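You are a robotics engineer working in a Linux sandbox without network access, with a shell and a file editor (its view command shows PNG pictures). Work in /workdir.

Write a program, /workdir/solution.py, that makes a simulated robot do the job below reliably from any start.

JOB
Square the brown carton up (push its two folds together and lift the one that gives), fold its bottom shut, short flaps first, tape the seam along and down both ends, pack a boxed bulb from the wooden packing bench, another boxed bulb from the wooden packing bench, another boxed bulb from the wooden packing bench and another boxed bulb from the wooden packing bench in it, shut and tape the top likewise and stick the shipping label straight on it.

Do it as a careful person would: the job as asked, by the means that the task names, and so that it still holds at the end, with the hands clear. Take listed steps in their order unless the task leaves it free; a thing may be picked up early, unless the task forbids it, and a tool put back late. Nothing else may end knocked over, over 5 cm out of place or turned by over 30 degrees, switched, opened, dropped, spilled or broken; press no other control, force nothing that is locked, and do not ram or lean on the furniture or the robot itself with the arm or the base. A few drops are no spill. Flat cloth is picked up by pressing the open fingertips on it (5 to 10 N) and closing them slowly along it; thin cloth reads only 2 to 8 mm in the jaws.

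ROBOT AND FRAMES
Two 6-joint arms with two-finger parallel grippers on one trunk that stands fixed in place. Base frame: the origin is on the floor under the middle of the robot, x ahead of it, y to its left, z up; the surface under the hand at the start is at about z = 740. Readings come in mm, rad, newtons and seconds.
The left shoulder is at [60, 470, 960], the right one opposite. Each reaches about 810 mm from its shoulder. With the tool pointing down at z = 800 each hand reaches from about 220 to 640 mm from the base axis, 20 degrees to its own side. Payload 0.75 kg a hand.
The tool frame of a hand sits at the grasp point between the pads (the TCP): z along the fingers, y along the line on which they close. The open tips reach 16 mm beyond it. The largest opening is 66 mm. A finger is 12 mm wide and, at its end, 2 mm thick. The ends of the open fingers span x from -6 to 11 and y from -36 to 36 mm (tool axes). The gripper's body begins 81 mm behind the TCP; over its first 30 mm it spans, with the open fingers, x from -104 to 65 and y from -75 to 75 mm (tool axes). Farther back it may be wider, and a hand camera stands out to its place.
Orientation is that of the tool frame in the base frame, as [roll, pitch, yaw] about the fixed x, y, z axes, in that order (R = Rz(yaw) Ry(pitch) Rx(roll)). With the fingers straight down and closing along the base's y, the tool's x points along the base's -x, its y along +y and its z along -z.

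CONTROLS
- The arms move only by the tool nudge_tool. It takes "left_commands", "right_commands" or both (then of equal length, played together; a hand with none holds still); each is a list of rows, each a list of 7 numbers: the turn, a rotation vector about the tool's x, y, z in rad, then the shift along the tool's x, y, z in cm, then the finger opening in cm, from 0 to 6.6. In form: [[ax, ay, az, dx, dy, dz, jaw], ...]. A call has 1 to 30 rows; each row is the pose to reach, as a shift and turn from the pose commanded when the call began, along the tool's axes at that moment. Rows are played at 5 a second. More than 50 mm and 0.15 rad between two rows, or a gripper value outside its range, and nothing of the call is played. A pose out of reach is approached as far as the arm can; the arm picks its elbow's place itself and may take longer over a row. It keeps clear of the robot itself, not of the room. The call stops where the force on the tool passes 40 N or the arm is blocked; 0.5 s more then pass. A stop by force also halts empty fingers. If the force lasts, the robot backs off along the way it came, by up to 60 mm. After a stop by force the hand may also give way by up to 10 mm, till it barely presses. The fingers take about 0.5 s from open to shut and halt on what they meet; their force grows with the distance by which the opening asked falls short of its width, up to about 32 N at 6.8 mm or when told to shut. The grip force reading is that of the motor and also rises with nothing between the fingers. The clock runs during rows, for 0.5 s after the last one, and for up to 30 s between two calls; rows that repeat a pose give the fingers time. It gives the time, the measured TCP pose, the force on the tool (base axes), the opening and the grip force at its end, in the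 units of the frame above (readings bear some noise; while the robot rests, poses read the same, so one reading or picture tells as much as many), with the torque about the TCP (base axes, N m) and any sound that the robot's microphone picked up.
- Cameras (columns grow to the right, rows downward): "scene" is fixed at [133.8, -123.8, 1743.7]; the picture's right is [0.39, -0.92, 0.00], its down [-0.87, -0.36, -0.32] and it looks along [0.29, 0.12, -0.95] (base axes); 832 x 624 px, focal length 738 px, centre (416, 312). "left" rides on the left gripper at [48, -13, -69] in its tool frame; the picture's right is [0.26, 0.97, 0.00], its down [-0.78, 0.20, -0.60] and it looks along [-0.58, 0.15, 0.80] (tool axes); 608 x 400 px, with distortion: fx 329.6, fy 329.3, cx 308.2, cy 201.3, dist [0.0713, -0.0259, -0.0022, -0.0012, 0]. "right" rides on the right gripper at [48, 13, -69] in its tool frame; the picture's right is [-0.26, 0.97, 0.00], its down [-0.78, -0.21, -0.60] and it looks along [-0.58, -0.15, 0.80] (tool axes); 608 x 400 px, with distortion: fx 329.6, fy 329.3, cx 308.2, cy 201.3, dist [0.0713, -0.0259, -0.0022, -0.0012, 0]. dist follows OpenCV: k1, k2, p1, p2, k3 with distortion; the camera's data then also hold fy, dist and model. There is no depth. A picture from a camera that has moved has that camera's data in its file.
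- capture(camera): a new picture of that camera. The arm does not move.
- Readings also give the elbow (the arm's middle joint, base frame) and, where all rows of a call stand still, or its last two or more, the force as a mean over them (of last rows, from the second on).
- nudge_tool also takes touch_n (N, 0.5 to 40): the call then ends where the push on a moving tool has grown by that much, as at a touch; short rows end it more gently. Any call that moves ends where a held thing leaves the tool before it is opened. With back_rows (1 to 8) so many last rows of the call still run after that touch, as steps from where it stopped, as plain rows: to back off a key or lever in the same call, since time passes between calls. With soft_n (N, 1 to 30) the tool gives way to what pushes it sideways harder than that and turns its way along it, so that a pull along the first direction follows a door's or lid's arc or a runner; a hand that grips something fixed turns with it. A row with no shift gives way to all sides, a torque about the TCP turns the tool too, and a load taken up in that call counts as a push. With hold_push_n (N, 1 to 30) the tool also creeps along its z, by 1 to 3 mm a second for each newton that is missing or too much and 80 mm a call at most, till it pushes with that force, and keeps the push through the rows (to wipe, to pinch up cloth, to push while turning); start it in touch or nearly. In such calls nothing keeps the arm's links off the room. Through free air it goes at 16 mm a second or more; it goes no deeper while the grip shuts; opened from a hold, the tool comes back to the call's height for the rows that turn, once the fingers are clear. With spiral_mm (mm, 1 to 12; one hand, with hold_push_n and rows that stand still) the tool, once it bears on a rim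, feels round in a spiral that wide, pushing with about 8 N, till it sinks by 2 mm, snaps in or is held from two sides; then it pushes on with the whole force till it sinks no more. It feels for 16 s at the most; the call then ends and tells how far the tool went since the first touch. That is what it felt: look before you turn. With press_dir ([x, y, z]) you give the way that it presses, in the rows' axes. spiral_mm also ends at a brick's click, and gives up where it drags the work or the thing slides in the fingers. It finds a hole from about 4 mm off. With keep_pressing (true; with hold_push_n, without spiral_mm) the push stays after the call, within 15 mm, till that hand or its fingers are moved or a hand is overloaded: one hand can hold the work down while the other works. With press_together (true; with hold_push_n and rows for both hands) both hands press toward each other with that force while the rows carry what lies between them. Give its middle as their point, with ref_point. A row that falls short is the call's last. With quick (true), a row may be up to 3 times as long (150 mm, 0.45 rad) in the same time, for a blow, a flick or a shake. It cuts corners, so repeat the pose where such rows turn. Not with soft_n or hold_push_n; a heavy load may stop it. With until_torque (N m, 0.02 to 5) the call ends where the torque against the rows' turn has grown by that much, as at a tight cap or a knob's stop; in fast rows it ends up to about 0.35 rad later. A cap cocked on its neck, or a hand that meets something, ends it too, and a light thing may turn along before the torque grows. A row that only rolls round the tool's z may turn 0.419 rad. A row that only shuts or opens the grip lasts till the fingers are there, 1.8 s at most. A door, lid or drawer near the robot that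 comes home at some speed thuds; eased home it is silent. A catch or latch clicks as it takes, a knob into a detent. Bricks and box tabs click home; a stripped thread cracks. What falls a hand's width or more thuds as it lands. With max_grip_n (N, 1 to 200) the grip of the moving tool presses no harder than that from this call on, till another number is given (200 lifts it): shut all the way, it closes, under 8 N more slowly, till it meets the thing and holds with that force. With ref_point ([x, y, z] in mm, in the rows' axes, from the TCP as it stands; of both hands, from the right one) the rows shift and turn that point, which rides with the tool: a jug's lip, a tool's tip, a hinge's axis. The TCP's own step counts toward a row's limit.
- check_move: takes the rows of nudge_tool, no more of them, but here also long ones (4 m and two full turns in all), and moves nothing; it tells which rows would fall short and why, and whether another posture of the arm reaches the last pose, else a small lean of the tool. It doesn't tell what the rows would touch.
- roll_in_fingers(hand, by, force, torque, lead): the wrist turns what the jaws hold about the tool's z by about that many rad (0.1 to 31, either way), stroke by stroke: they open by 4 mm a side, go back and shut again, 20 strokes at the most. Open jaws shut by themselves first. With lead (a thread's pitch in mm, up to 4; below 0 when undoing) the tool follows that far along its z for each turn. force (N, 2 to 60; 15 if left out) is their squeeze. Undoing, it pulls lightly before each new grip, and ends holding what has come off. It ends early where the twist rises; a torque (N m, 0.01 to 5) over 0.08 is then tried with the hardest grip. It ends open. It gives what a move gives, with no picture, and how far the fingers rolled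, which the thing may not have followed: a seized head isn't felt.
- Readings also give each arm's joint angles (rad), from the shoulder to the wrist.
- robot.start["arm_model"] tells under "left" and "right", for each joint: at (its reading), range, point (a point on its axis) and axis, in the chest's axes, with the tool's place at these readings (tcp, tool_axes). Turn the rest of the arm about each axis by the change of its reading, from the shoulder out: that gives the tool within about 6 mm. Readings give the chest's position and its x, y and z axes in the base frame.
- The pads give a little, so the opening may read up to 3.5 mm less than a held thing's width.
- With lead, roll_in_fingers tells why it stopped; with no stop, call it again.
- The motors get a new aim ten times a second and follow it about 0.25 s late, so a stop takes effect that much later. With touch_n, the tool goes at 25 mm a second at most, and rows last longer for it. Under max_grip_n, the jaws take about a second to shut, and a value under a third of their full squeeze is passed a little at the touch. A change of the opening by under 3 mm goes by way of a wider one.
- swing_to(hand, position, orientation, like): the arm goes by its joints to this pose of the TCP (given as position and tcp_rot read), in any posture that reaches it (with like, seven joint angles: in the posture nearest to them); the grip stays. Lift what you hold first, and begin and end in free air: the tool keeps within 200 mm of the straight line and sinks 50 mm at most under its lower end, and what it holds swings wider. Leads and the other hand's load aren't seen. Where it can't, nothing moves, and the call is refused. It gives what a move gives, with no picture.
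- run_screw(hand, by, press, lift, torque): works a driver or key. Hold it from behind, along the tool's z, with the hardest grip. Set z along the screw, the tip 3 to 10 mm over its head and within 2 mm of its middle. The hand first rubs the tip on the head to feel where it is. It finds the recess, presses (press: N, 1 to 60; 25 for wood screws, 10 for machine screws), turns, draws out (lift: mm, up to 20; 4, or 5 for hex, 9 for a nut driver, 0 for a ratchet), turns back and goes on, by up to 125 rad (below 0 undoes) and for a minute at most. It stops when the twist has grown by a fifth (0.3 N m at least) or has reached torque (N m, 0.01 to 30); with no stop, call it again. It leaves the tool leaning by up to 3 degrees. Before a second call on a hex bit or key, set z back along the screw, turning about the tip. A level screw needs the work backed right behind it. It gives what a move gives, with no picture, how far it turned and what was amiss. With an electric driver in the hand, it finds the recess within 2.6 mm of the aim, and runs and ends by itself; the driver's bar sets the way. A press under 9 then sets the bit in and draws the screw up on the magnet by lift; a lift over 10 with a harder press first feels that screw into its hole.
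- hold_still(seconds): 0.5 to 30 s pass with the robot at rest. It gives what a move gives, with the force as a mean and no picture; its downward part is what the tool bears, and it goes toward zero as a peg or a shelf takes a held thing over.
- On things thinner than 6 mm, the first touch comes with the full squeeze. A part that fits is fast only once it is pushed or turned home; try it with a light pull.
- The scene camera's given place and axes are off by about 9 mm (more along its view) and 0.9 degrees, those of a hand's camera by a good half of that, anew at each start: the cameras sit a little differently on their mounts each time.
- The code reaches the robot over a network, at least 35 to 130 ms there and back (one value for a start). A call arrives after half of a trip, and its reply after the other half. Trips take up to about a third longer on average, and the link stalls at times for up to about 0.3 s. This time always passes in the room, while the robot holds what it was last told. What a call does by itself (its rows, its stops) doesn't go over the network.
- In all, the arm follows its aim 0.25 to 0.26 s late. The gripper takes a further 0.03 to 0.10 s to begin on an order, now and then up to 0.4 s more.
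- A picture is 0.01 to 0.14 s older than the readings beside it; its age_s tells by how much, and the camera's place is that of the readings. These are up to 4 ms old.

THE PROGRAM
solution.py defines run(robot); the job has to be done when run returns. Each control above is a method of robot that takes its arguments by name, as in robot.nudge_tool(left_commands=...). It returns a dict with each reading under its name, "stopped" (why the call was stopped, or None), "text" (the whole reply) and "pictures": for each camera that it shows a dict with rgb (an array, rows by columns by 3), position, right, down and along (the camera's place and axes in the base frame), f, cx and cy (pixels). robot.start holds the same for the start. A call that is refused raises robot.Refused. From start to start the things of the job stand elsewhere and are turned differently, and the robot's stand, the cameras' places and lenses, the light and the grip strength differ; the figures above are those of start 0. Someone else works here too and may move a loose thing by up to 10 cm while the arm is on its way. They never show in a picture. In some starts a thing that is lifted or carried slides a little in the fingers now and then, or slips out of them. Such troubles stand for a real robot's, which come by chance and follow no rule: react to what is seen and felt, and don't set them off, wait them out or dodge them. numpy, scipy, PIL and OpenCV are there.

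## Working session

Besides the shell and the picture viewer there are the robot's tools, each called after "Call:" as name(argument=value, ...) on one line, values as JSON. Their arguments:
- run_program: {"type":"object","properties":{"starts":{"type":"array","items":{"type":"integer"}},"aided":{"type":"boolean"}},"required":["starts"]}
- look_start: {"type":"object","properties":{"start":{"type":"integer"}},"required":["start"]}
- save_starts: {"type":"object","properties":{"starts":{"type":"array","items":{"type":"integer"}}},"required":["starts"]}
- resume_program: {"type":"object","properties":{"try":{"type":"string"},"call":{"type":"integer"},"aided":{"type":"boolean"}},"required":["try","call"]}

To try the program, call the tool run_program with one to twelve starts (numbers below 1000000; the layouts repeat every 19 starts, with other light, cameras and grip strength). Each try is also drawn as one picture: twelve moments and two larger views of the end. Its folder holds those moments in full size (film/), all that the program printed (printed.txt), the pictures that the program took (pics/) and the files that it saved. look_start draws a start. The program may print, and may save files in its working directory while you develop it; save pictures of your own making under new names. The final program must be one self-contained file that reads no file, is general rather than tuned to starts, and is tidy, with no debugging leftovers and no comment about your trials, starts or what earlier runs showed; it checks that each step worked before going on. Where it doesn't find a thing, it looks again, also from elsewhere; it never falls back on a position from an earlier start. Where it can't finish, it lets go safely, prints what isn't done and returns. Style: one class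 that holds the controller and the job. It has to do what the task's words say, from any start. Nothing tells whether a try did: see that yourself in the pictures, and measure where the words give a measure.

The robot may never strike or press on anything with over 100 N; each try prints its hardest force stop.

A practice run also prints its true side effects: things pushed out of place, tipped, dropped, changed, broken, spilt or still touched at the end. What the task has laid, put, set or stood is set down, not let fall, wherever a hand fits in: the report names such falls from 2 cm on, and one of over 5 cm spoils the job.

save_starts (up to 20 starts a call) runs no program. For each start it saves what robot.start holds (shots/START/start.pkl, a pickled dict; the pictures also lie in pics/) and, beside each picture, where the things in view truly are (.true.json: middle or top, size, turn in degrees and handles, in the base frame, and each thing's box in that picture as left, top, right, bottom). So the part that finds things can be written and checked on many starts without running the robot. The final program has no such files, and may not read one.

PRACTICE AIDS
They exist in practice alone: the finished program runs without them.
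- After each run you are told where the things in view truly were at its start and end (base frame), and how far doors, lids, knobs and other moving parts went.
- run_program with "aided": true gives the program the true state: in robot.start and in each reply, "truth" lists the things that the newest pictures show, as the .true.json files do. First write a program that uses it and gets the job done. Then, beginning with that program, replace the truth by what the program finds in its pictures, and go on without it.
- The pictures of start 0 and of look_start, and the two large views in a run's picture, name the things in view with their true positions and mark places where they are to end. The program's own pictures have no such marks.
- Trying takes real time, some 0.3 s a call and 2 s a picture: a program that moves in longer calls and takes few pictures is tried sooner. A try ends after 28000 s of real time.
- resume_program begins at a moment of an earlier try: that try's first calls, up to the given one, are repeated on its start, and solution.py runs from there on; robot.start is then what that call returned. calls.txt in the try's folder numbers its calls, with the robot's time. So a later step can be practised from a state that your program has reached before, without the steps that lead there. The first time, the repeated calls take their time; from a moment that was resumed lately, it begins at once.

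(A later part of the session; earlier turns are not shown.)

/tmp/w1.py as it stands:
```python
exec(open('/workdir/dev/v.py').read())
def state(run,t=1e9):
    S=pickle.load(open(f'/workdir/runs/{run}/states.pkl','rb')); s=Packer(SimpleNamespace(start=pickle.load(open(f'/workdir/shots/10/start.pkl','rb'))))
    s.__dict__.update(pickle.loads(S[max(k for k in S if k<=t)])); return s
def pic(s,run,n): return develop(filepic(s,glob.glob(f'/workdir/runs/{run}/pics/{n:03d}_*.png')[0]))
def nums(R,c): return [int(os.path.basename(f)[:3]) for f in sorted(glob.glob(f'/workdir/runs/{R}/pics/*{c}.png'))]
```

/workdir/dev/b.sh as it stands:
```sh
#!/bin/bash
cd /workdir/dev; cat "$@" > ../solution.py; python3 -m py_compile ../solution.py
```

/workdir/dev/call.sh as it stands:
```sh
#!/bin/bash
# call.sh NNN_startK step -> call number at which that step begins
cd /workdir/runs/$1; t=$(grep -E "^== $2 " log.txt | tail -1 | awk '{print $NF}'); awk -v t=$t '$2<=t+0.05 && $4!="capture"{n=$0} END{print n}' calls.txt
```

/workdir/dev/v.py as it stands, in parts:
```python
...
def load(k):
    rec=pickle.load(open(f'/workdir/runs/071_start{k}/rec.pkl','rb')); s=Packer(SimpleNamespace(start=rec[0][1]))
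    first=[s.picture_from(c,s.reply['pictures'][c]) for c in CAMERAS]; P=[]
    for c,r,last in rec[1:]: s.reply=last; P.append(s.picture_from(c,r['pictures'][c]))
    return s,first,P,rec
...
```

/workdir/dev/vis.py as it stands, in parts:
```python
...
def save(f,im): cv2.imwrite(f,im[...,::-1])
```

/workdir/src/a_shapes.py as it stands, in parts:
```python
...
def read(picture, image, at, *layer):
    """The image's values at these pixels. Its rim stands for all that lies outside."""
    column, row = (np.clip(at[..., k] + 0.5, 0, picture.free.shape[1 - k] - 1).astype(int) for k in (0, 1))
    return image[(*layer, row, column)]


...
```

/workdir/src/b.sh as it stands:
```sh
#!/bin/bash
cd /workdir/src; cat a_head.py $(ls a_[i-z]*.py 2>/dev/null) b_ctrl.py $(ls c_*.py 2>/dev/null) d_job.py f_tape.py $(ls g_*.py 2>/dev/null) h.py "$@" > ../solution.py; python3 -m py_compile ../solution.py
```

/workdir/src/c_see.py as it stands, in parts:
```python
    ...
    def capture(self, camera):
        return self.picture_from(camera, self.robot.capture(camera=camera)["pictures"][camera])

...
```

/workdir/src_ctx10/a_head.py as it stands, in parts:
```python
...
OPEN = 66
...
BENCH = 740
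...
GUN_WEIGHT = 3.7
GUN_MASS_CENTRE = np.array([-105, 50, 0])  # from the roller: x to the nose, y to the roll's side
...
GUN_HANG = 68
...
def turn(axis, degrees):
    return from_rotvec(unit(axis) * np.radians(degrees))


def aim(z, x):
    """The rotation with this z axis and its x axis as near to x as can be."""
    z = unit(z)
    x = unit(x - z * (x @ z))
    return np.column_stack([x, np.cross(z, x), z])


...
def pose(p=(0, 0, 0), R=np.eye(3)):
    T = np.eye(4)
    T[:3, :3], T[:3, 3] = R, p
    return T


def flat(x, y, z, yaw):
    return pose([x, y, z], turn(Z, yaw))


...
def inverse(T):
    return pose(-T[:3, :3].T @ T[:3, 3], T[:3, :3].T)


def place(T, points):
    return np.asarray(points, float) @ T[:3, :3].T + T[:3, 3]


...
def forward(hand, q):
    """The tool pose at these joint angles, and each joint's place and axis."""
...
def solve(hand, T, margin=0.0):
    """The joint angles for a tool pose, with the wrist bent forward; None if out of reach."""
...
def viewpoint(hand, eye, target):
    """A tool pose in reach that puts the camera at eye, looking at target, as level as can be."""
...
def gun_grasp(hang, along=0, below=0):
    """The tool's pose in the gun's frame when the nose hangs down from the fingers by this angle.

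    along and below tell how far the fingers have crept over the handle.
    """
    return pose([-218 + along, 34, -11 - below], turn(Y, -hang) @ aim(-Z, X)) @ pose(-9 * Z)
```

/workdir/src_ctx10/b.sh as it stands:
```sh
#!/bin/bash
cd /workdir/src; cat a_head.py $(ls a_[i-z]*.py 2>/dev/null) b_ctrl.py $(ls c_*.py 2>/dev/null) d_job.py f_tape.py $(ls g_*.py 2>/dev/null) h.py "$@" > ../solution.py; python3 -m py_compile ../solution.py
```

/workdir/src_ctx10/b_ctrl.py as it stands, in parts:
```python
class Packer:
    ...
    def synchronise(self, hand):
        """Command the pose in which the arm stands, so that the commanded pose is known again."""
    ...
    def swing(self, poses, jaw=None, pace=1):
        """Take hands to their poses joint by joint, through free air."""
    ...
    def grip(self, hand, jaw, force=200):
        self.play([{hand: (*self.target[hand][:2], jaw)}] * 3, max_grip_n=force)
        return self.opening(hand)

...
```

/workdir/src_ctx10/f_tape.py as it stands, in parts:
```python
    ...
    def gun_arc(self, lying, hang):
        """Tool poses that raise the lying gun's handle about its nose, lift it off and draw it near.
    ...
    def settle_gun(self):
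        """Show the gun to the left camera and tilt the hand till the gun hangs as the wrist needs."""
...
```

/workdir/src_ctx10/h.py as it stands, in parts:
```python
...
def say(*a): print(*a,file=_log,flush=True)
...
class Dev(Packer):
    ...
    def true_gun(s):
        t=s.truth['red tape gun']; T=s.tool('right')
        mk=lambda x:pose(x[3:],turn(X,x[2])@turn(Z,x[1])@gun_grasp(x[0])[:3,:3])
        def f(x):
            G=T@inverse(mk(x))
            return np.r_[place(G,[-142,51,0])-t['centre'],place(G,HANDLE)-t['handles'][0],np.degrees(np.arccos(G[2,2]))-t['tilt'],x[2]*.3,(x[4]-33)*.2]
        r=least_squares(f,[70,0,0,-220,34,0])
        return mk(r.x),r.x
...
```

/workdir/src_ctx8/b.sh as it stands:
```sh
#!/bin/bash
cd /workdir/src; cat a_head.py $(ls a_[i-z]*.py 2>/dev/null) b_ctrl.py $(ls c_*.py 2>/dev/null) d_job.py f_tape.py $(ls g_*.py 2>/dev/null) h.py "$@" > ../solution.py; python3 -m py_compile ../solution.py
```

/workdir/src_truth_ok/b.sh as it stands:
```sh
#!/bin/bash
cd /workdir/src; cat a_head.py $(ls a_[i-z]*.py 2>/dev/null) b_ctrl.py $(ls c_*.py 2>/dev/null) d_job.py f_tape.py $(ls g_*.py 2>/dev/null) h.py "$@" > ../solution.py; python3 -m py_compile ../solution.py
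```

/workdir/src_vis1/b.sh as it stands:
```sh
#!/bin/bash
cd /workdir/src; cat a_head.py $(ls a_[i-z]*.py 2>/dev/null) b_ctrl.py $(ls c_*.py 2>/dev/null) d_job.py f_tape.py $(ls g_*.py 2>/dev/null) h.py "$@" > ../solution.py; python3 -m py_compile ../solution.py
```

```bash
cd /workdir; for k in 12 25; do echo "#$k"; grep -nE "gun|grip right|RETREAT|STOP|>>" runs/081_start$k/log.txt | cut -c1-200 | head -14; done; for k in 5 18 8 11 13 15 35; do echo "#$k"; grep -E "gun in hand|grip right|true \[" runs/081_start$k/log.txt | cut -c1-150; done
```

```text
#12
26:RETREAT <run_path>.Mishap: it is not where it was ['set_aside:986', 'confirm:1681', 'confirm:808']
67:   gun (671 -699 -6) (674 -700 -6)
68:   confirm gun_s (672 -699 -6) d [ 0.3 -0. ] 0.2 fit 0.75 85 tint 1.0
69:   grip right 21.8 13.5
70:   grip right 21.8 23.3
71:t604.3 settle_gun:1264 r [405 -548 1172] e[4 -15 -9] F[0 0 -1] j0.0
72:   STOP stopped in row 29 (right hand): the held thing left the tool; the commanded pose is now the measured one
73:   >> heard: thud, thud
74:RETREAT <run_path>.Mishap: the arm was stopped ['tape:1374', 'settle_gun:1264', 'swing:595', 'follow:580', 'play:1638', 'play:556']
77:RETREAT <run_path>.Mishap: the tape gun is not to be seen ['tape:1373', 'find_gun:1695', 'find_gun:870']
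80:RETREAT <run_path>.Mishap: the tape gun is not to be seen ['tape:1373', 'find_gun:1695', 'find_gun:870']
83:RETREAT <run_path>.Mishap: the tape gun is not to be seen ['tape:1373', 'find_gun:1695', 'find_gun:870']
#25
23:RETREAT <run_path>.Mishap: it is not where it was ['set_aside:983', 'pick_bulb:1712', 'pick_bulb:947', 'confirm:1681', 'confirm:808']
63:   gun (721 -586 21) (729 -583 22)
65:   confirm gun_s (722 -586 21) d [ 1.2 -0.3] -0.2 fit 0.94 89 tint 1.0
66:   grip right 22.0 13.1
67:   grip right 21.7 19.7
68:   gun in hand True 0.9 hang 60.3 at [-219.9   34.   -12.3]
78:   >> heard: snap
79:   grip right 22.8 14.1
152:   gun (722 -591 20) (729 -591 20)
153:   confirm gun_s (723 -592 20) d [ 1.1 -0.3] -0.3 fit 0.93 91 tint 1.0
154:   grip right 22.0 12.8
155:   grip right 21.7 19.4
156:t1204.0 settle_gun:1264 r [406 -559 1149] e[5 -25 -31] F[-1 0 0] j0.0
157:   STOP stopped in row 21 (right hand): the held thing left the tool; the commanded pose is now the measured one
#5
   grip right 24.9 13.2
   grip right 21.9 19.4
   gun in hand True 0.89 hang 71.9 at [-219.6   34.   -12.3]
     true [72.7  0.5 -0.4] [-219.3   39.3  -13.5] roller err [ 1.9 -7.1 -0.1]
   grip right 21.9 13.3
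   grip right 22.0 12.8
   grip right 21.9 19.1
   gun in hand True 0.88 hang 73.5 at [-220.    34.   -12.4]
     true [74.3 -0.2 -0.7] [-220.3   39.4  -15. ] roller err [ 0.8 -4.8 -0.8]
   grip right 21.9 13.0
#18
   grip right 22.0 13.1
   grip right 21.8 24.7
   gun in hand True 0.92 hang 70.5 at [-217.3   34.   -12. ]
     true [71.1 -0.4  1. ] [-218.6   24.7  -24.2] roller err [-10.2  11.2   1.8]
   grip right 21.8 15.1
   grip right 22.0 12.4
   grip right 21.8 25.3
   gun in hand True 0.88 hang 69.1 at [-217.5   34.   -12. ]
     true [69.6 -0.3  1.5] [-219.8   25.5  -24.5] roller err [-11.5  10.1   1.7]
   grip right 21.8 15.1
#8
   grip right 24.8 13.1
   grip right 21.8 19.0
   gun in hand True 0.9 hang 82.3 at [-219.8   34.   -12.7]
     true [83.   0.6  0.5] [-223.7   38.4  -12.2] roller err [ 2.3 -6.5 -4. ]
   gun in hand True 0.88 hang 73.1 at [-220.9   34.   -12.4]
     true [74.1 -0.5 -0.3] [-224.6   39.   -11.7] roller err [ 3.2 -3.  -5.4]
   grip right 22.0 13.7
   grip right 22.0 13.3
   grip right 21.8 19.4
   gun in hand True 0.9 hang 82.4 at [-219.7   34.   -12.6]
     true [82.6  0.3 -0.3] [-223.4   38.8  -11.1] roller err [ 1.7 -6.1 -3.8]
   gun in hand True 0.9 hang 73.7 at [-220.7   34.   -12.4]
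     true [74.   0.3  0. ] [-224.8   38.2  -11.1] roller err [ 1.3 -5.4 -4.5]
   grip right 22.0 13.2
#11
   grip right 21.9 13.0
   grip right 21.8 20.0
   gun in hand True 0.86 hang 71.8 at [-220.    34.   -12.7]
     true [72.2 -0.2 -0.6] [-218.3   35.7  -14.2] roller err [ 0.8 -1.2  1.3]
   grip right 21.9 13.1
   grip right 22.0 12.6
   grip right 21.8 19.9
   gun in hand True 0.9 hang 56.8 at [-221.2   34.   -12.7]
     true [57.4  0.3 -0.2] [-219.4   35.8  -16.2] roller err [-0.  -3.   2.2]
   grip right 18.4 13.0
#13
   grip right 24.1 14.2
   grip right 21.8 22.9
   gun in hand True 0.9 hang 73.1 at [-221.    34.   -12.3]
     true [73.5  0.3  0.6] [-220.5   30.6  -19.1] roller err [-5.4  2.6  2.1]
   grip right 21.8 14.2
#15
   grip right 22.0 12.4
   grip right 21.8 19.8
   gun in hand False 0.61 hang 68.0 at [-218.   34.  -11.]
     true [52.4 -0.6  0.4] [-215.3   27.1  -17.3] roller err [-53.5   9.3  37.9]
   gun in hand True 0.8 hang 51.6 at [-219.5   34.   -12.2]
     true [52.6 -0.4  1. ] [-215.1   27.1  -18.5] roller err [0.  8.9 5. ]
   gun in hand True 0.8 hang 51.8 at [-219.    34.   -12.2]
     true [52.3 -0.2  1.4] [-215.1   26.9  -17.1] roller err [-0.6  8.4  5.2]
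   gun in hand True 0.84 hang 52.2 at [-218.6   34.   -12.2]
     true [52.2  0.   0.9] [-214.8   26.8  -17.2] roller err [-1.9  7.4  6.3]
   gun in hand True 0.82 hang 52.1 at [-218.5   34.   -12.2]
     true [52.1 -0.2  1. ] [-215.2   27.3  -17. ] roller err [-1.9  7.8  5.5]
   gun in hand True 0.84 hang 52.1 at [-218.6   34.   -12.2]
     true [52.1 -0.2  1. ] [-214.8   27.3  -17.6] roller err [-2.3  7.8  6.5]
   grip right 21.8 13.7
   grip right 21.8 12.9
   grip right 21.8 19.6
   gun in hand True 0.9 hang 82.7 at [-221.6   34.   -12.6]
     true [82.7 -0.7  1.1] [-221.5   27.7  -15.4] roller err [-3.1  9.1  0.1]
   gun in hand True 0.9 hang 73.3 at [-221.4   34.   -12.6]
     true [73.5 -0.4  0. ] [-222.1   27.3  -14.8] roller err [-1.5  8.  -0.5]
   grip right 21.8 12.7
#35
   grip right 22.8 13.2
   grip right 21.8 19.5
   gun in hand True 0.88 hang 75.1 at [-219.7   34.   -12.5]
     true [76.3 -0.6 -0.5] [-219.5   31.1  -22. ] roller err [-4.8  5.1  0.8]
   grip right 21.8 13.8
```

```bash
cd /workdir; grep -l "left the tool" runs/*/log.txt; grep -h -B1 -A1 "left the tool" runs/0[5-8]*/log.txt | cut -c1-170 | tail -40; cat dev/m.py; ls runs/081_start25/film runs/081_start12/film; grep -E "held bulb" runs/081*/log.txt | cut -c1-120
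```

```text
runs/023_start10/log.txt
runs/024_start10/log.txt
runs/076_start17/log.txt
runs/081_start12/log.txt
runs/081_start25/log.txt
t474.8 take_gun:1207 r [466 -623 891] e[-102 -42 -78] F[1 0 0] j0.0
   STOP stopped in row 15 (right hand): the held thing left the tool; the commanded pose is now the measured one
RETREAT <run_path>.Mishap: the arm was stopped ['tape:1325', 'take_gun:1207', 'move:1655', 'move:563', 'follow:560', 'play:1588', 'play:536']
--
t604.3 settle_gun:1264 r [405 -548 1172] e[4 -15 -9] F[0 0 -1] j0.0
   STOP stopped in row 29 (right hand): the held thing left the tool; the commanded pose is now the measured one
   >> heard: thud, thud
--
t1204.0 settle_gun:1264 r [406 -559 1149] e[5 -25 -31] F[-1 0 0] j0.0
   STOP stopped in row 21 (right hand): the held thing left the tool; the commanded pose is now the measured one
   >> heard: thud
#!/usr/bin/env python3
import sys,glob,os
from PIL import Image, ImageDraw
# m.py run cols scale crop|- ids... (ids: number, 'all', 'scene', 'left', 'right', or a file name in the run)
run,cols,sc,crop=sys.argv[1],int(sys.argv[2]),float(sys.argv[3]),sys.argv[4]
d=sorted(glob.glob(f'/workdir/runs/{run}*'))[0] if run!='last' else sorted(glob.glob('/workdir/runs/*'))[-1]
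if os.path.exists('/tmp/m.png'): os.remove('/tmp/m.png')
fs=[]
for i in sys.argv[5:]:
    if i.isdigit(): fs+=glob.glob(f'{d}/pics/{int(i):03d}_*.png')
    elif i=='all': fs+=sorted(glob.glob(f'{d}/pics/*.png'))
    elif i in('scene','left','right'): fs+=sorted(glob.glob(f'{d}/pics/*{i}.png'))
    else: fs+=sorted(glob.glob(f'{d}/{i}'))
ims=[]
for f in fs:
    im=Image.open(f).convert('RGB')
    if f.endswith(('_left.png','_right.png')): im=im.rotate(180)
    elif crop!='-': im=im.crop(tuple(int(x) for x in crop.split(',')))
    im=im.resize((int(im.width*sc),int(im.height*sc)),Image.LANCZOS)
    ImageDraw.Draw(im).text((3,3),f.split('/')[-1],fill=(255,255,0)); ims.append(im)
w=max(i.width for i in ims); h=max(i.height for i in ims)
W=Image.new('RGB',(w*min(cols,len(ims)),h*((len(ims)+cols-1)//cols)))
for j,im in enumerate(ims): W.paste(im,((j%cols)*w,(j//cols)*h))
W.save('/tmp/m.png'); print(W.size)
runs/081_start12/film:
00_0s.png
01_38s.png
02_88s.png
03_148s.png
04_215s.png
05_286s.png
06_369s.png
07_461s.png
08_538s.png
09_562s.png
10_660s.png
11_721s.png

runs/081_start25/film:
00_0s.png
01_96s.png
02_217s.png
03_420s.png
04_587s.png
05_707s.png
06_797s.png
07_943s.png
08_1020s.png
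09_1114s.png
10_1165s.png
11_1316s.png
runs/081_start11/log.txt:   held bulb [-4 1 5] tilt 1 miss [-3 3 -3]
runs/081_start11/log.txt:   held bulb [-3 0 0] tilt 0 miss [-1 1 0]
runs/081_start11/log.txt:   held bulb [-6 1 0] tilt 0 miss [-1 2 0]
runs/081_start11/log.txt:   held bulb [-5 1 0] tilt 0 miss [0 1 0]
runs/081_start11/log.txt:   held bulb [-1 2 2] tilt 15 miss [-1 -1 -1]
runs/081_start11/log.txt:   held bulb [-1 1 4] tilt 15 miss [-3 0 1]
runs/081_start11/log.txt:   held bulb [5 -2 3] tilt 15 miss [-2 -1 0]
runs/081_start11/log.txt:   held bulb [3 -1 3] tilt 15 miss [0 0 2]
runs/081_start12/log.txt:   held bulb [2 1 -1] tilt 0 miss [0 0 1]
runs/081_start12/log.txt:   held bulb [-1 0 2] tilt 0 miss [-1 0 0]
runs/081_start12/log.txt:   held bulb [1 1 -2] tilt 0 miss [0 1 2]
runs/081_start12/log.txt:   held bulb [-10 0 21] tilt 102 miss [-1 1 3]
runs/081_start12/log.txt:   held bulb [1 1 2] tilt 2 miss [-1 -1 0]
runs/081_start13/log.txt:   held bulb [-1 0 1] tilt 1 miss [-1 2 0]
runs/081_start13/log.txt:   held bulb [-1 0 2] tilt 1 miss [-1 1 -1]
runs/081_start13/log.txt:   held bulb [1 0 2] tilt 0 miss [0 2 0]
runs/081_start13/log.txt:   held bulb [1 0 3] tilt 5 miss [0 0 1]
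runs/081_start15/log.txt:   held bulb [-3 6 0] tilt 0 miss [-2 2 0]
runs/081_start15/log.txt:   held bulb [3 6 3] tilt 0 miss [-1 2 -1]
runs/081_start15/log.txt:   held bulb [-1 5 1] tilt 0 miss [-1 3 -1]
runs/081_start15/log.txt:   held bulb [5 4 0] tilt 1 miss [1 3 0]
runs/081_start18/log.txt:   held bulb [1 6 -1] tilt 0 miss [-1 2 1]
runs/081_start18/log.txt:   held bulb [4 6 4] tilt 1 miss [-2 1 0]
runs/081_start18/log.txt:   held bulb [7 6 3] tilt 1 miss [-1 2 0]
runs/081_start18/log.txt:   held bulb [7 5 4] tilt 9 miss [-1 0 -1]
runs/081_start18/log.txt:   held bulb [6 -1 -3] tilt 16 miss [-2 -1 3]
runs/081_start18/log.txt:   held bulb [5 -1 -1] tilt 15 miss [-3 0 2]
runs/081_start18/log.txt:   held bulb [-3 -1 2] tilt 16 miss [-2 0 0]
runs/081_start18/log.txt:   held bulb [-3 -1 0] tilt 14 miss [-1 -1 0]
runs/081_start25/log.txt:   held bulb [-2 6 1] tilt 0 miss [0 2 -1]
runs/081_start25/log.txt:   held bulb [-2 6 2] tilt 0 miss [0 1 -1]
runs/081_start25/log.txt:   held bulb [-4 6 4] tilt 0 miss [0 2 -1]
runs/081_start25/log.txt:   held bulb [-3 5 4] tilt 0 miss [0 1 0]
runs/081_start25/log.txt:   held bulb [0 6 1] tilt 15 miss [-1 -1 0]
runs/081_start25/log.txt:   held bulb [-1 6 3] tilt 15 miss [-1 0 3]
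runs/081_start25/log.txt:   held bulb [3 -7 0] tilt 15 miss [-1 1 0]
runs/081_start25/log.txt:   held bulb [3 -6 4] tilt 15 miss [-1 0 1]
runs/081_start35/log.txt:   held bulb [2 -2 2] tilt 1 miss [-2 0 -1]
runs/081_start35/log.txt:   held bulb [3 -2 2] tilt 0 miss [-1 2 -1]
runs/081_start35/log.txt:   held bulb [15 -3 3] tilt 0 miss [-1 2 -1]
runs/081_start35/log.txt:   held bulb [2 -3 2] tilt 1 miss [-1 1 0]
runs/081_start4/log.txt:   held bulb [2 8 2] tilt 1 miss [-1 2 -1]
runs/081_start4/log.txt:   held bulb [3 8 1] tilt 0 miss [-2 1 -1]
runs/081_start4/log.txt:   held bulb [5 8 3] tilt 0 miss [0 1 -2]
runs/081_start4/log.txt:   held bulb [8 7 2] tilt 4 miss [-1 0 0]
runs/081_start5/log.txt:   held bulb [-4 -4 2] tilt 0 miss [-1 1 -1]
runs/081_start5/log.txt:   held bulb [-4 -4 1] tilt 1 miss [-1 2 0]
runs/081_start5/log.txt:   held bulb [-5 -4 1] tilt 90 miss [0 1 0]
runs/081_start5/log.txt:   held bulb [-7 -4 1] tilt 0 miss [0 1 -1]
runs/081_start5/log.txt:   held bulb [0 0 2] tilt 16 miss [0 -1 1]
runs/081_start5/log.txt:   held bulb [-2 -1 2] tilt 15 miss [-1 -2 3]
runs/081_start5/log.txt:   held bulb [7 2 2] tilt 105 miss [1 0 1]
runs/081_start5/log.txt:   held bulb [7 1 2] tilt 15 miss [0 -1 1]
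runs/081_start8/log.txt:   held bulb [-5 -3 2] tilt 0 miss [-1 2 -1]
runs/081_start8/log.txt:   held bulb [7 -2 2] tilt 0 miss [0 2 -1]
runs/081_start8/log.txt:   held bulb [-6 -3 0] tilt 0 miss [0 2 0]
runs/081_start8/log.txt:   held bulb [-8 -3 0] tilt 0 miss [-1 3 0]
runs/081_start8/log.txt:   held bulb [-4 2 0] tilt 15 miss [-2 -1 0]
runs/081_start8/log.txt:   held bulb [5 0 2] tilt 15 miss [-3 -2 3]
runs/081_start8/log.txt:   held bulb [17 0 5] tilt 15 miss [-2 -2 0]
runs/081_start8/log.txt:   held bulb [5 0 3] tilt 15 miss [-1 -1 1]
```

```bash
cd /workdir; python3 dev/m.py 081_start25 2 0.8 - film/10* film/11* ; cp /tmp/m.png /tmp/m1.png; python3 - <<'E'
from PIL import Image
a=[Image.open(f'/workdir/runs/{r}').convert('RGB') for r in ('081_start25/film/10_1165s.png','081_start25/film/11_1316s.png','081_start12/film/09_562s.png','081_start12/film/10_660s.png')]
print(a[0].size); w,h=a[0].size
W=Image.new('RGB',(2*w,2*h))
for i,x in enumerate(a): W.paste(x,((i%2)*w,(i//2)*h))
W.resize((1400,int(1400*h/w))).save('/tmp/m.png')
E
sed -n 150,175p runs/081_start25/log.txt | cut -c1-220; grep -n "120[0-9]\.\|119[0-9]\." runs/081_start25/calls.txt; cat runs/023_start10/log.txt | grep -B3 -A3 "left the tool" | cut -c1-200
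```

```text
(1024, 320)
(640, 400)
   locate carton (388 -211 45) z 798 d [3 4] [0 90 49 49 86 83] fit 0.83 1279
   locate carton (256 98 -0) z 798 d [-107 89] [0 90 -2 43 89 86] fit 0.39 1136
   gun (722 -591 20) (729 -591 20)
   confirm gun_s (723 -592 20) d [ 1.1 -0.3] -0.3 fit 0.93 91 tint 1.0
   grip right 22.0 12.8
   grip right 21.7 19.4
t1204.0 settle_gun:1264 r [406 -559 1149] e[5 -25 -31] F[-1 0 0] j0.0
   STOP stopped in row 21 (right hand): the held thing left the tool; the commanded pose is now the measured one
   >> heard: thud
RETREAT <run_path>.Mishap: the arm was stopped ['tape:1374', 'settle_gun:1264', 'swing:595', 'follow:580', 'play:1638', 'play:556']
   locate carton (388 -212 45) z 798 d [0 0] [0 90 49 49 85 85] fit 0.84 1281
   locate carton (388 -212 45) z 798 d [0 0] [0 90 49 49 85 82] fit 0.84 1279
RETREAT <run_path>.Mishap: the tape gun is not to be seen ['tape:1373', 'find_gun:1695', 'find_gun:870']
   locate carton (388 -212 45) z 798 d [0 0] [0 90 49 49 85 83] fit 0.85 1280
   locate carton (387 -212 45) z 798 d [0 0] [0 90 49 49 85 85] fit 0.85 1276
RETREAT <run_path>.Mishap: the tape gun is not to be seen ['tape:1373', 'find_gun:1695', 'find_gun:870']
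   locate carton (387 -212 45) z 798 d [0 0] [0 90 49 49 86 84] fit 0.86 1280
   locate carton (387 -212 45) z 798 d [0 0] [0 90 49 49 86 84] fit 0.87 1276
RETREAT <run_path>.Mishap: the tape gun is not to be seen ['tape:1373', 'find_gun:1695', 'find_gun:870']
ABORT SystemError('too many retreats')

520:520 1195.5 s nudge_tool
521:521 1196.7 s nudge_tool
522:522 1199.2 s nudge_tool
523:523 1204.0 s nudge_tool
524:524 1204.8 s swing_to
525:525 1205.6 s swing_to
526:526 1206.8 s nudge_tool
527:527 1207.8 s nudge_tool
528:528 1208.5 s swing_to
529:529 1209.7 s nudge_tool
t159.0 l p[434 130 1033] e[0 0 0] F[-2 2 -1] j3.1
t159.0 r p[440 -169 1040] e[0 0 0] F[-4 -2 -2] j0.0
   T: carton[396, -8, 895] y-89 t96 ftf=-1 lbf=-9 lw=84 rbf=0
   STOP stopped in row 9 (right hand): the held thing left the tool; the commanded pose 
   T: lw=83
t162.6 l p[440 54 1010] e[-13 -12 15] F[-9 4 13] j11.2
t162.6 r p[463 -121 995] e[7 -12 0] F[-3 -6 1] j0.0
--
t164.5 l p[443 35 975] e[0 0 0] F[0 0 2] j0.0
t164.5 r p[458 -93 973] e[0 0 0] F[-0 0 2] j0.0
   T: bbf=-1 carton[395, -28, 876] y-91 t90 fbf=-1 lbf=71 lw=91 rbf=67 rtf=-1
   STOP stopped in row 7 (left hand): the held thing left the tool; the commanded pose i
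t167.6 l p[450 82 1003] e[-2 -4 -2] F[4 -3 0] j0.0
t167.6 r p[460 -130 1002] e[4 0 -4] F[3 2 -1] j0.0
   T: carton[394, -26, 876] y-90 t90 lbf=36 lw=90 rbf=34
```

View /tmp/m.png

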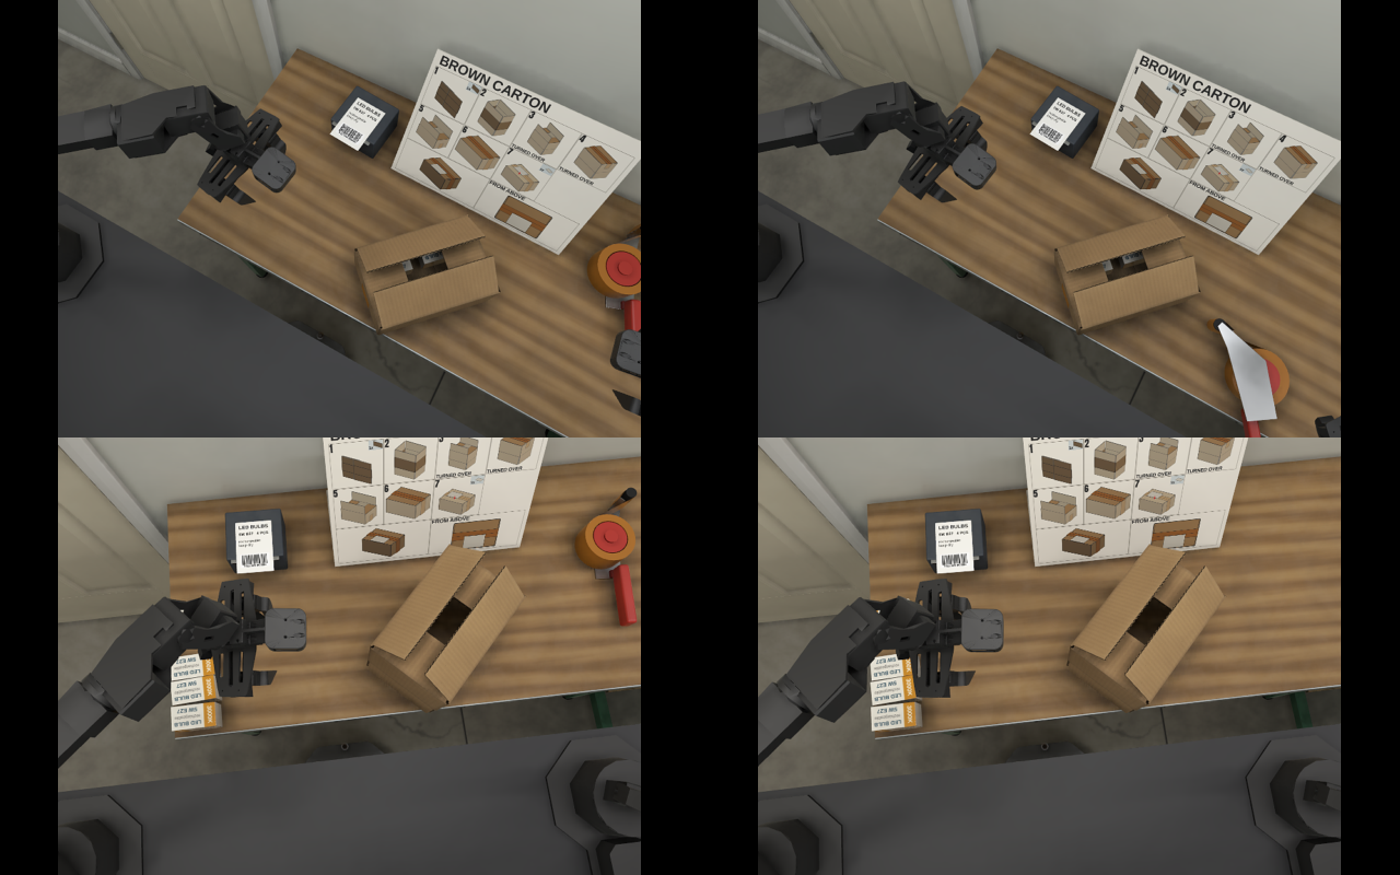

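```bash
cd /workdir; cat > /tmp/a.py <<'E'
exec(open('/tmp/w1.py').read())
for run,g,t in (('081_start25',(723,-592,20),1190),('081_start12',(672,-699,-6),600),('081_start5',(700,-560,10),600)):
    s=state(run,t); s.held=gun_grasp(GUN_HANG); arc=s.gun_arc(flat(g[0],g[1],769,g[2]),GUN_HANG)
    shown = pose([410, -500, BENCH + 215], aim(turn(Z, -25) @ -X, -Z))
    a,b=solve('right',arc[-1]),solve('right',shown@gun_grasp(58)); print(run,a,b)
    for u in np.linspace(0,1,6):
        T=forward('right',a+(b-a)*u)[0]; G=T@inverse(s.held); print('  ',T[:3,3],'roller',G[:3,3],'gravity in gun',G[:3,:3].T@-Z)
E
python3 /tmp/a.py; grep -n " 59[0-9]\.\| 60[0-9]\." runs/081_start12/calls.txt; dev/call.sh 081_start12 10; grep -B8 "left the tool" runs/076_start17/log.txt | cut -c1-160
```

```text
081_start25 [-0.4  0.   1.6  0.   1.5  2.4] [-0.1 -0.3  1.6 -0.2  1.3  0.4]
   [ 395.2 -620.9 1048.5] roller [ 493.1 -621.4  841.5] gravity in gun [ 0.9 -0.  -0.4]
   [ 401.6 -604.3 1073.5] roller [ 506.4 -574.9  872. ] gravity in gun [ 0.9  0.1 -0.4]
   [ 405.7 -586.9 1099.3] roller [ 500.4 -535.1  897.4] gravity in gun [ 0.9  0.2 -0.3]
   [ 407.1 -569.1 1125.9] roller [ 481.9 -510.3  917.6] gravity in gun [ 1.   0.2 -0.1]
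   [ 405.7 -551.1 1153.1] roller [ 460.3 -504.3  935.7] gravity in gun [1.  0.2 0. ]
   [ 401.3 -533.4 1180.6] roller [ 444.5 -516.1  956.4] gravity in gun [ 1.  -0.   0.2]
081_start12 [-0.5  0.1  1.5  0.   1.6  2.8] [-0.1 -0.3  1.6 -0.2  1.3  0.4]
   [ 401.4 -649.7 1048.5] roller [ 489.2 -693.2  841.5] gravity in gun [ 0.9 -0.  -0.4]
   [ 408.  -626.7 1074.6] roller [ 522.  -632.1  876.1] gravity in gun [ 0.9  0.1 -0.4]
   [ 411.5 -603.1 1101.1] roller [ 523.9 -570.8  904.1] gravity in gun [ 0.9  0.2 -0.3]
   [ 411.6 -579.4 1127.6] roller [ 502.  -526.   924.1] gravity in gun [ 0.9  0.3 -0.2]
   [ 408.2 -556.  1154.2] roller [ 470.3 -507.6  939.2] gravity in gun [1.  0.2 0. ]
   [ 401.3 -533.4 1180.6] roller [ 444.5 -516.1  956.4] gravity in gun [ 1.  -0.   0.2]
081_start5 [-0.3 -0.   1.6  0.   1.5  2.7] [-0.1 -0.3  1.6 -0.2  1.3  0.4]
   [ 404.3 -560.  1048.5] roller [ 500.6 -577.5  841.5] gravity in gun [ 0.9 -0.  -0.4]
   [ 407.4 -555.5 1072.9] roller [ 519.2 -536.2  873.9] gravity in gun [ 0.9  0.1 -0.4]
   [ 408.8 -550.4 1098.4] roller [ 513.6 -501.   900.8] gravity in gun [ 0.9  0.2 -0.3]
   [ 408.4 -545.  1125. ] roller [ 491.7 -483.1  920.8] gravity in gun [ 0.9  0.3 -0.2]
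   [ 406.  -539.3 1152.5] roller [ 464.9 -488.4  937.1] gravity in gun [1.  0.2 0. ]
   [ 401.3 -533.4 1180.6] roller [ 444.5 -516.1  956.4] gravity in gun [ 1.  -0.   0.2]
263:263 594.4 s nudge_tool
264:264 595.6 s nudge_tool
265:265 598.0 s nudge_tool
266:266 604.3 s nudge_tool
267:267 605.2 s swing_to
268:268 606.1 s swing_to
269:269 607.3 s nudge_tool
270:270 608.2 s nudge_tool
271:271 609.0 s swing_to
237 537.7 s hold_still
   hover likeliest:1639 74 [0 0] far 74 [0 0]
   T: bbf=50 carton[332 -272 876]y-44t90 fbf=50 ftf=1
   locate carton (389 -214 46) z 876 d [1 1] [0 0 49 49 90 87] fit 0.89 1394
   locate carton (333 -72 -3) z 876 d [-55 -84] [-1 0 22 -2 90 75] fit 0.38 1587
   gun (716 -557 22) (716 -555 22)
   confirm gun_s (718 -557 22) d [ 1.2 -0.1] 0.0 fit 0.95 86 tint 1.0
   grip right 21.6
t474.8 take_gun:1207 r [466 -623 891] e[-102 -42 -78] F[1 0 0] j0.0
   STOP stopped in row 15 (right hand): the held thing left the tool; the commanded pose is now the measured one
```

```bash
cd /workdir/src; cat > t3.py <<'E'
RESUME='081_start12'; MAXRETREAT=0; Dev.QUIET=False
def go(s):
    s.jaw['right']=0; s.held=gun_grasp(GUN_HANG); s.load['right']=GUN_WEIGHT, place(inverse(s.held), GUN_MASS_CENTRE)
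    s.synchronise('left'); s.synchronise('right')
    s.grip('right',0)
    shown = pose([410, -500, BENCH + 215], aim(turn(Z, -25) @ -X, -Z))
    s.capture('right')
    s.swing({"right": shown @ gun_grasp(58)}, pace=0.7)
    s.capture('right')
    s.settle_gun()
E
./b.sh t3.py
```

```text
(no output)
```

Call:
resume_program(try="081_start12", call=265, aided=true)

```text
start 12: the program ran to its end; ended at 608 s after 6 calls; force stops 0; side effects: none; picture: runs/082_start12/film.png
truly, at the start (base frame, mm): brown carton middle [361.0, -160.0, 742.0], turned -74.0 degrees; boxed bulb middle [532.0, 24.0, 764.0], turned -5.0 degrees; brown carton inside top [313.0, -174.0, 823.0], turned -74.0 degrees; boxed bulb middle [382.0, 34.0, 764.0], turned -2.0 degrees; boxed bulb middle [364.0, 146.0, 764.0], turned -30.0 degrees; boxed bulb middle [488.0, 128.0, 764.0], turned 17.0 degrees; shipping label middle [629.0, 134.0, 815.0], turned -91.0 degrees; brown carton left wall middle [349.0, -121.0, 748.0], turned to 2.0 degrees (shut 90.0, open 0.0); brown carton left bottom flap middle [261.0, -147.0, 748.0], turned to 0.0 degrees (shut 90.0, open 0.0); brown carton front bottom flap middle [268.0, -187.0, 742.0], turned to 0.0 degrees (shut 90.0, open 0.0); brown carton left top flap middle [438.0, -95.0, 748.0], turned to 0.0 degrees (shut 90.0, open 0.0); brown carton front top flap middle [453.0, -133.0, 742.0], turned to 0.0 degrees (shut 90.0, open 0.0); brown carton back wall middle [406.0, -313.0, 751.0], turned to 178.0 degrees (shut 90.0, open 0.0); brown carton back bottom flap middle [313.0, -340.0, 751.0], turned to 0.0 degrees (shut 90.0, open 0.0); brown carton back top flap middle [498.0, -286.0, 751.0], turned to 0.0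 degrees (shut 90.0, open 0.0); label feeder middle [655.0, 134.0, 777.0], turned -91.0 degrees
truly, at the end (base frame, mm): brown carton middle [334.0, -274.0, 876.0], turned -44.0 degrees; boxed bulb middle [293.0, 285.0, 764.0], turned 90.0 degrees; brown carton inside top [391.0, -215.0, 926.0], turned -44.0 degrees; boxed bulb middle [345.0, 283.0, 764.0], turned 94.0 degrees; boxed bulb middle [395.0, 283.0, 764.0], turned 93.0 degrees; shipping label middle [629.0, 134.0, 815.0], turned -91.0 degrees; brown carton left bottom flap middle [333.0, -159.0, 930.0], turned to 87.1 degrees (shut 90.0, open 0.0); brown carton left wall middle [303.0, -130.0, 876.0], turned to 89.9 degrees (shut 90.0, open 0.0); brown carton back bottom flap middle [426.0, -178.0, 958.0], turned to 50.2 degrees (shut 90.0, open 0.0); brown carton back wall middle [448.0, -156.0, 876.0], turned to 90.1 degrees (shut 90.0, open 0.0); brown carton left top flap middle [303.0, -130.0, 784.0], turned to 0.0 degrees (shut 90.0, open 0.0); brown carton front bottom flap middle [356.0, -251.0, 958.0], turned to 50.2 degrees (shut 90.0, open 0.0); brown carton right bottom flap middle [450.0, -271.0, 930.0], turned to 87.1 degrees (shut 90.0, open 0.0); red tape gun middle [355.0, -435.0, 767.0], turned -2.0 degrees; label feeder middle [655.0, 134.0, 777.0], turned -91.0 degrees
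truly, parts that move: brown carton left wall turns from 90 (shut) to 0 (open) degrees: 2 at the start, 2 to 132.2 on the way, 89.9 at the end; brown carton left bottom flap turns from 90 (shut) to 0 (open) degrees: 0 at the start, 0 to 96.2 on the way, 87.1 at the end; brown carton front bottom flap turns from 90 (shut) to 0 (open) degrees: 0 at the start, 0 to 90.3 on the way, 50.2 at the end; brown carton left top flap turns from 90 (shut) to 0 (open) degrees: 0 at the start, 0 to 0 on the way, 0 at the end; brown carton front top flap turns from 90 (shut) to 0 (open) degrees: 0 at the start, -1.1 to 7.1 on the way, 1.3 at the end; brown carton back wall turns from 90 (shut) to 0 (open) degrees: 178 at the start, 47.8 to 178 on the way, 90.1 at the end; brown carton back bottom flap turns from 90 (shut) to 0 (open) degrees: 0 at the start, 0 to 90.3 on the way, 50.2 at the end; brown carton back top flap turns from 90 (shut) to 0 (open) degrees: 0 at the start, -2 to 3.5 on the way, -0.6 at the end
ABORT Mishap('the arm was stopped')
```

```bash
cd /workdir; cat runs/082_start12/log.txt | cut -c1-200; tail -8 runs/082_start12/calls.txt; sed -n 15,45p runs/081_start12/log.txt | cut -c1-170
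```

```text
resume 598.0 537.7
t601.0 go:1755 r [402 -652 1047] e[0 0 0] F[0 0 -4] j21.8
   grip right 21.8 23.7
   T: bbf=50 btf=-1 carton[334 -274 876]y-44t90 fbf=50 label[629 134 815]y-91t0 lbf=87 ltf=0 lw=90 rtf=0
t607.4 go:1758 r [406 -548 1170] e[5 -14 -11] F[-1 0 -2] j0.0
   STOP stopped in row 29 (right hand): the held thing left the tool; the commanded pose is now the measured one
   >> heard: thud
ABORT Mishap('the arm was stopped')
^^
  File "solution.py", line 601, in swing
    return self.follow([{h: goal(forward(h, self.angles[h] + (q - self.angles[h]) * t)[0], jaw=jaw)
           ~~~~~~~~~~~^^^^^^^^^^^^^^^^^^^^^^^^^^^^^^^^^^^^^^^^^^^^^^^^^^^^^^^^^^^^^^^^^^^^^^^^^^^^^
                         for h, q in ends.items()} for t in np.arange(1, count + 1) / count],
                         ^^^^^^^^^^^^^^^^^^^^^^^^^^^^^^^^^^^^^^^^^^^^^^^^^^^^^^^^^^^^^^^^^^^^
                       speed=230 * pace, spin=0.7 * pace)
                       ^^^^^^^^^^^^^^^^^^^^^^^^^^^^^^^^^^
  File "solution.py", line 586, in follow
    return self.play(steps, **options)
           ~~~~~~~~~^^^^^^^^^^^^^^^^^^
  File "solution.py", line 1641, in play
    return super().play(steps,**kw)
           ~~~~~~~~~~~~^^^^^^^^^^^^
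  File "solution.py", line 562, in play
    raise Mishap("the arm was stopped")
<run_path>.Mishap: the arm was stopped

264 595.6 s nudge_tool
265 598.0 s nudge_tool
266 598.9 s swing_to
267 599.7 s swing_to
268 601.0 s nudge_tool
269 601.1 s capture
270 607.4 s nudge_tool
271 608.3 s swing_to
   confirm bulb_ (364 292 91) d [-1.5  4.2] 0.6 fit 0.82 33 tint 1.0
== 3 move the bulbs out of the way 174.9
   confirm bulb_ (382 35 177) d [0.9 0.8] -0.3 fit 1.0 33 tint 0.93
   grip left 47.2 6.7
   held bulb [1 1 -2] tilt 0 miss [0 1 2]
   confirm bulb_ (438 290 90) d [-0.1  2.4] 0.3 fit 0.97 31 tint 0.96
== 4 move the bulbs out of the way 196.3
   confirm bulb_ (531 23 175) d [-0.9  0.1] -0.2 fit 1.0 34 tint 0.93
   grip left 47.2 5.9
   held bulb [-10 0 21] tilt 102 miss [-1 1 3]
   confirm bulb_ (508 298 88) d [-3.5 10.2] -2.4 fit 0.49 57 tint 0.75
RETREAT <run_path>.Mishap: it is not where it was ['set_aside:986', 'confirm:1681', 'confirm:808']
   confirm stand (510 312 -1) d [0.  3.6] -0.6 fit 1.0 22 tint 1.0
   grip left 47.2 6.6
   held bulb [1 1 2] tilt 2 miss [-1 -1 0]
   confirm bulb_ (511 286 90) d [-0.8 -1.1] -0.1 fit 1.0 34 tint 1.0
== 5 square the carton up 283.1
   hover likeliest:1689 52 [0 0] far 52 [0 0]
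   T: carton[400 -60 742]y-83t0
   T: rbf=0 rtf=0
   locate blank_ (409 -140 7) z 740 d [13 -9] [] fit 0.99 599
   locate blank_ (409 -140 7) z 740 d [27 97] [] fit 0.99 599
   hover likeliest:1689 70 [0 0] far 70 [0 0]
   T: carton[402 -50 742]y-94t0 lw=83
   locate carton (399 -71 -4) z 822 d [2 -20] [3 0 0 0 0 0] fit 0.74 1012
   locate blank_ (390 -130 -0) z 740 d [-6 0] [] fit 0.4 555
== 6 stand the carton on end 357.7
   hover likeliest:1689 82 [4 0] far 82 [4 0]
   T: carton[310 14 876]y-89t90 fbf=1 lw=89
   locate carton (390 14 1) z 876 d [6 -1] [1 0 0 -3 1 2] fit 0.79 1527
   locate carton (391 -58 -0) z 822 d [-7 13] [2 0 0 0 0 0] fit 0.47 972
```

```bash
cd /workdir/src; cat > t3.py <<'E'
RESUME='081_start12'; MAXRETREAT=0; Dev.QUIET=False
def go(s):
    s.jaw['right']=0; s.held=gun_grasp(GUN_HANG); s.load['right']=GUN_WEIGHT, place(inverse(s.held), GUN_MASS_CENTRE)
    s.synchronise('left'); s.synchronise('right')
    shown = pose([410, -500, BENCH + 215], aim(turn(Z, -25) @ -X, -Z))
    s.swing({"left": viewpoint("left", np.array([230, -170, 1130]), np.array([430,-560,1020]))}, OPEN)
    a,b=s.angles['right'],solve('right',shown@gun_grasp(58))
    for u in np.linspace(0,1,11):
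        if u: s.swing({"right": forward('right',a+(b-a)*u)[0]}, pace=0.7)
        s.capture('left'); H,x=s.true_gun(); say(u,x[:3].round(1),place(H,9*Z).round(1))
E
./b.sh t3.py
```

```text
(no output)
```

Call:
resume_program(try="081_start12", call=265, aided=true)

```text
start 12: the program ran to its end; ended at 620 s after 24 calls; force stops 0; side effects: tape gun is still touched; picture: runs/083_start12/film.png
truly, at the start (base frame, mm): brown carton middle [361.0, -160.0, 742.0], turned -74.0 degrees; boxed bulb middle [532.0, 24.0, 764.0], turned -5.0 degrees; brown carton inside top [313.0, -174.0, 823.0], turned -74.0 degrees; boxed bulb middle [382.0, 34.0, 764.0], turned -2.0 degrees; boxed bulb middle [364.0, 146.0, 764.0], turned -30.0 degrees; boxed bulb middle [488.0, 128.0, 764.0], turned 17.0 degrees; shipping label middle [629.0, 134.0, 815.0], turned -91.0 degrees; brown carton left wall middle [349.0, -121.0, 748.0], turned to 2.0 degrees (shut 90.0, open 0.0); brown carton left bottom flap middle [261.0, -147.0, 748.0], turned to 0.0 degrees (shut 90.0, open 0.0); brown carton front bottom flap middle [268.0, -187.0, 742.0], turned to 0.0 degrees (shut 90.0, open 0.0); brown carton left top flap middle [438.0, -95.0, 748.0], turned to 0.0 degrees (shut 90.0, open 0.0); brown carton front top flap middle [453.0, -133.0, 742.0], turned to 0.0 degrees (shut 90.0, open 0.0); brown carton back wall middle [406.0, -313.0, 751.0], turned to 178.0 degrees (shut 90.0, open 0.0); brown carton back bottom flap middle [313.0, -340.0, 751.0], turned to 0.0 degrees (shut 90.0, open 0.0); brown carton back top flap middle [498.0, -286.0, 751.0], turned to 0.0 degrees (shut 90.0, open 0.0); label feeder middle [655.0, 134.0, 777.0], turned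 -91.0 degrees
truly, at the end (base frame, mm): brown carton middle [334.0, -274.0, 876.0], turned -44.0 degrees; boxed bulb middle [293.0, 285.0, 764.0], turned 90.0 degrees; brown carton inside top [391.0, -215.0, 926.0], turned -44.0 degrees; boxed bulb middle [345.0, 283.0, 764.0], turned 94.0 degrees; boxed bulb middle [395.0, 283.0, 764.0], turned 93.0 degrees; boxed bulb middle [511.0, 286.0, 764.0], turned -90.0 degrees; shipping label middle [629.0, 134.0, 815.0], turned -91.0 degrees; red tape gun middle [404.0, -555.0, 1086.0], turned -25.0 degrees; brown carton front bottom flap middle [356.0, -251.0, 958.0], turned to 50.2 degrees (shut 90.0, open 0.0); brown carton left bottom flap middle [333.0, -159.0, 930.0], turned to 87.1 degrees (shut 90.0, open 0.0); brown carton back bottom flap middle [426.0, -178.0, 958.0], turned to 50.2 degrees (shut 90.0, open 0.0); brown carton right bottom flap middle [450.0, -271.0, 930.0], turned to 87.1 degrees (shut 90.0, open 0.0); brown carton left wall middle [303.0, -130.0, 876.0], turned to 89.9 degrees (shut 90.0, open 0.0); brown carton back wall middle [448.0, -156.0, 876.0], turned to 90.1 degrees (shut 90.0, open 0.0); brown carton left top flap middle [303.0, -130.0, 784.0], turned to 0.0 degrees (shut 90.0, open 0.0)
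truly, parts that move: brown carton left wall turns from 90 (shut) to 0 (open) degrees: 2 at the start, 2 to 89.9 on the way, 89.9 at the end; brown carton left bottom flap turns from 90 (shut) to 0 (open) degrees: 0 at the start, 0 to 87.1 on the way, 87.1 at the end; brown carton front bottom flap turns from 90 (shut) to 0 (open) degrees: 0 at the start, 0 to 50.2 on the way, 50.2 at the end; brown carton left top flap turns from 90 (shut) to 0 (open) degrees: 0 at the start, 0 to 0 on the way, 0 at the end; brown carton front top flap turns from 90 (shut) to 0 (open) degrees: 0 at the start, 0 to 1.3 on the way, 1.3 at the end; brown carton back wall turns from 90 (shut) to 0 (open) degrees: 178 at the start, 90.1 to 178 on the way, 90.1 at the end; brown carton back bottom flap turns from 90 (shut) to 0 (open) degrees: 0 at the start, 0 to 50.2 on the way, 50.2 at the end; brown carton back top flap turns from 90 (shut) to 0 (open) degrees: 0 at the start, -0.6 to 0 on the way, -0.6 at the end
```

```bash
cd /workdir; grep -v "^ *[F^~r]" runs/083_start12/log.txt | cut -c1-200 | head -40; python3 dev/m.py 083 4 0.6 - left
```

```text
t603.6 go:1756 l [264 -244 1110] e[-2 0 1] F[-1 4 0] j66.0
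   T: bbf=50 carton[334 -274 876]y-44t90 fbf=50 ftf=1 label[629 134 815]y-91t0 lbf=87 ltf=0 lw=90 rbf=87
0.0 [70.9 -0.6 -0.6] [-221.3   34.5  -18.1]
t605.2 go:1759 r [405 -641 1058] e[0 0 -2] F[4 -2 -2] j21.8
0.1 [70.7 -0.3  0.1] [-220.9   34.6  -17.9]
t606.9 go:1759 r [410 -630 1071] e[1 -1 -2] F[3 -1 -2] j21.8
0.2 [70.9 -0.2 -0.4] [-221.3   35.3  -17.1]
t608.5 go:1759 r [412 -618 1085] e[1 -1 -2] F[4 -2 -2] j21.8
0.30000000000000004 [70.8 -0.4 -0.3] [-221.3   35.6  -16.7]
t610.1 go:1759 r [413 -605 1098] e[1 0 -2] F[3 -2 -2] j21.8
0.4 [71.2 -0.3 -0.4] [-221.2   36.   -15.9]
t611.7 go:1759 r [414 -593 1110] e[1 -1 -3] F[1 -1 -4] j21.8
0.5 [70.8  0.1 -0.4] [-221.    35.9  -15.4]
t613.3 go:1759 r [413 -582 1126] e[1 -1 -1] F[2 0 -1] j21.8
0.6000000000000001 [71.1  0.1  0. ] [-220.9   35.5  -15.9]
t614.9 go:1759 r [413 -569 1140] e[2 -1 -1] F[3 0 -1] j21.8
0.7000000000000001 [71.  -0.4 -0.3] [-220.6   35.1  -14.2]
t616.5 go:1759 r [410 -557 1154] e[1 -1 0] F[4 -1 -2] j21.8
0.8 [70.9 -0.3 -0.2] [-220.8   34.8  -13.8]
t618.1 go:1759 r [407 -545 1166] e[2 0 -1] F[3 -1 -3] j21.6
0.9 [71.   0.3 -0. ] [-226.    34.2  -14.7]
t619.7 go:1759 r [403 -535 1179] e[1 -2 -2] F[3 -1 -2] j21.8
1.0 [70.9  0.3  0. ] [-226.6   33.4  -14.7]
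(1456, 720)
```

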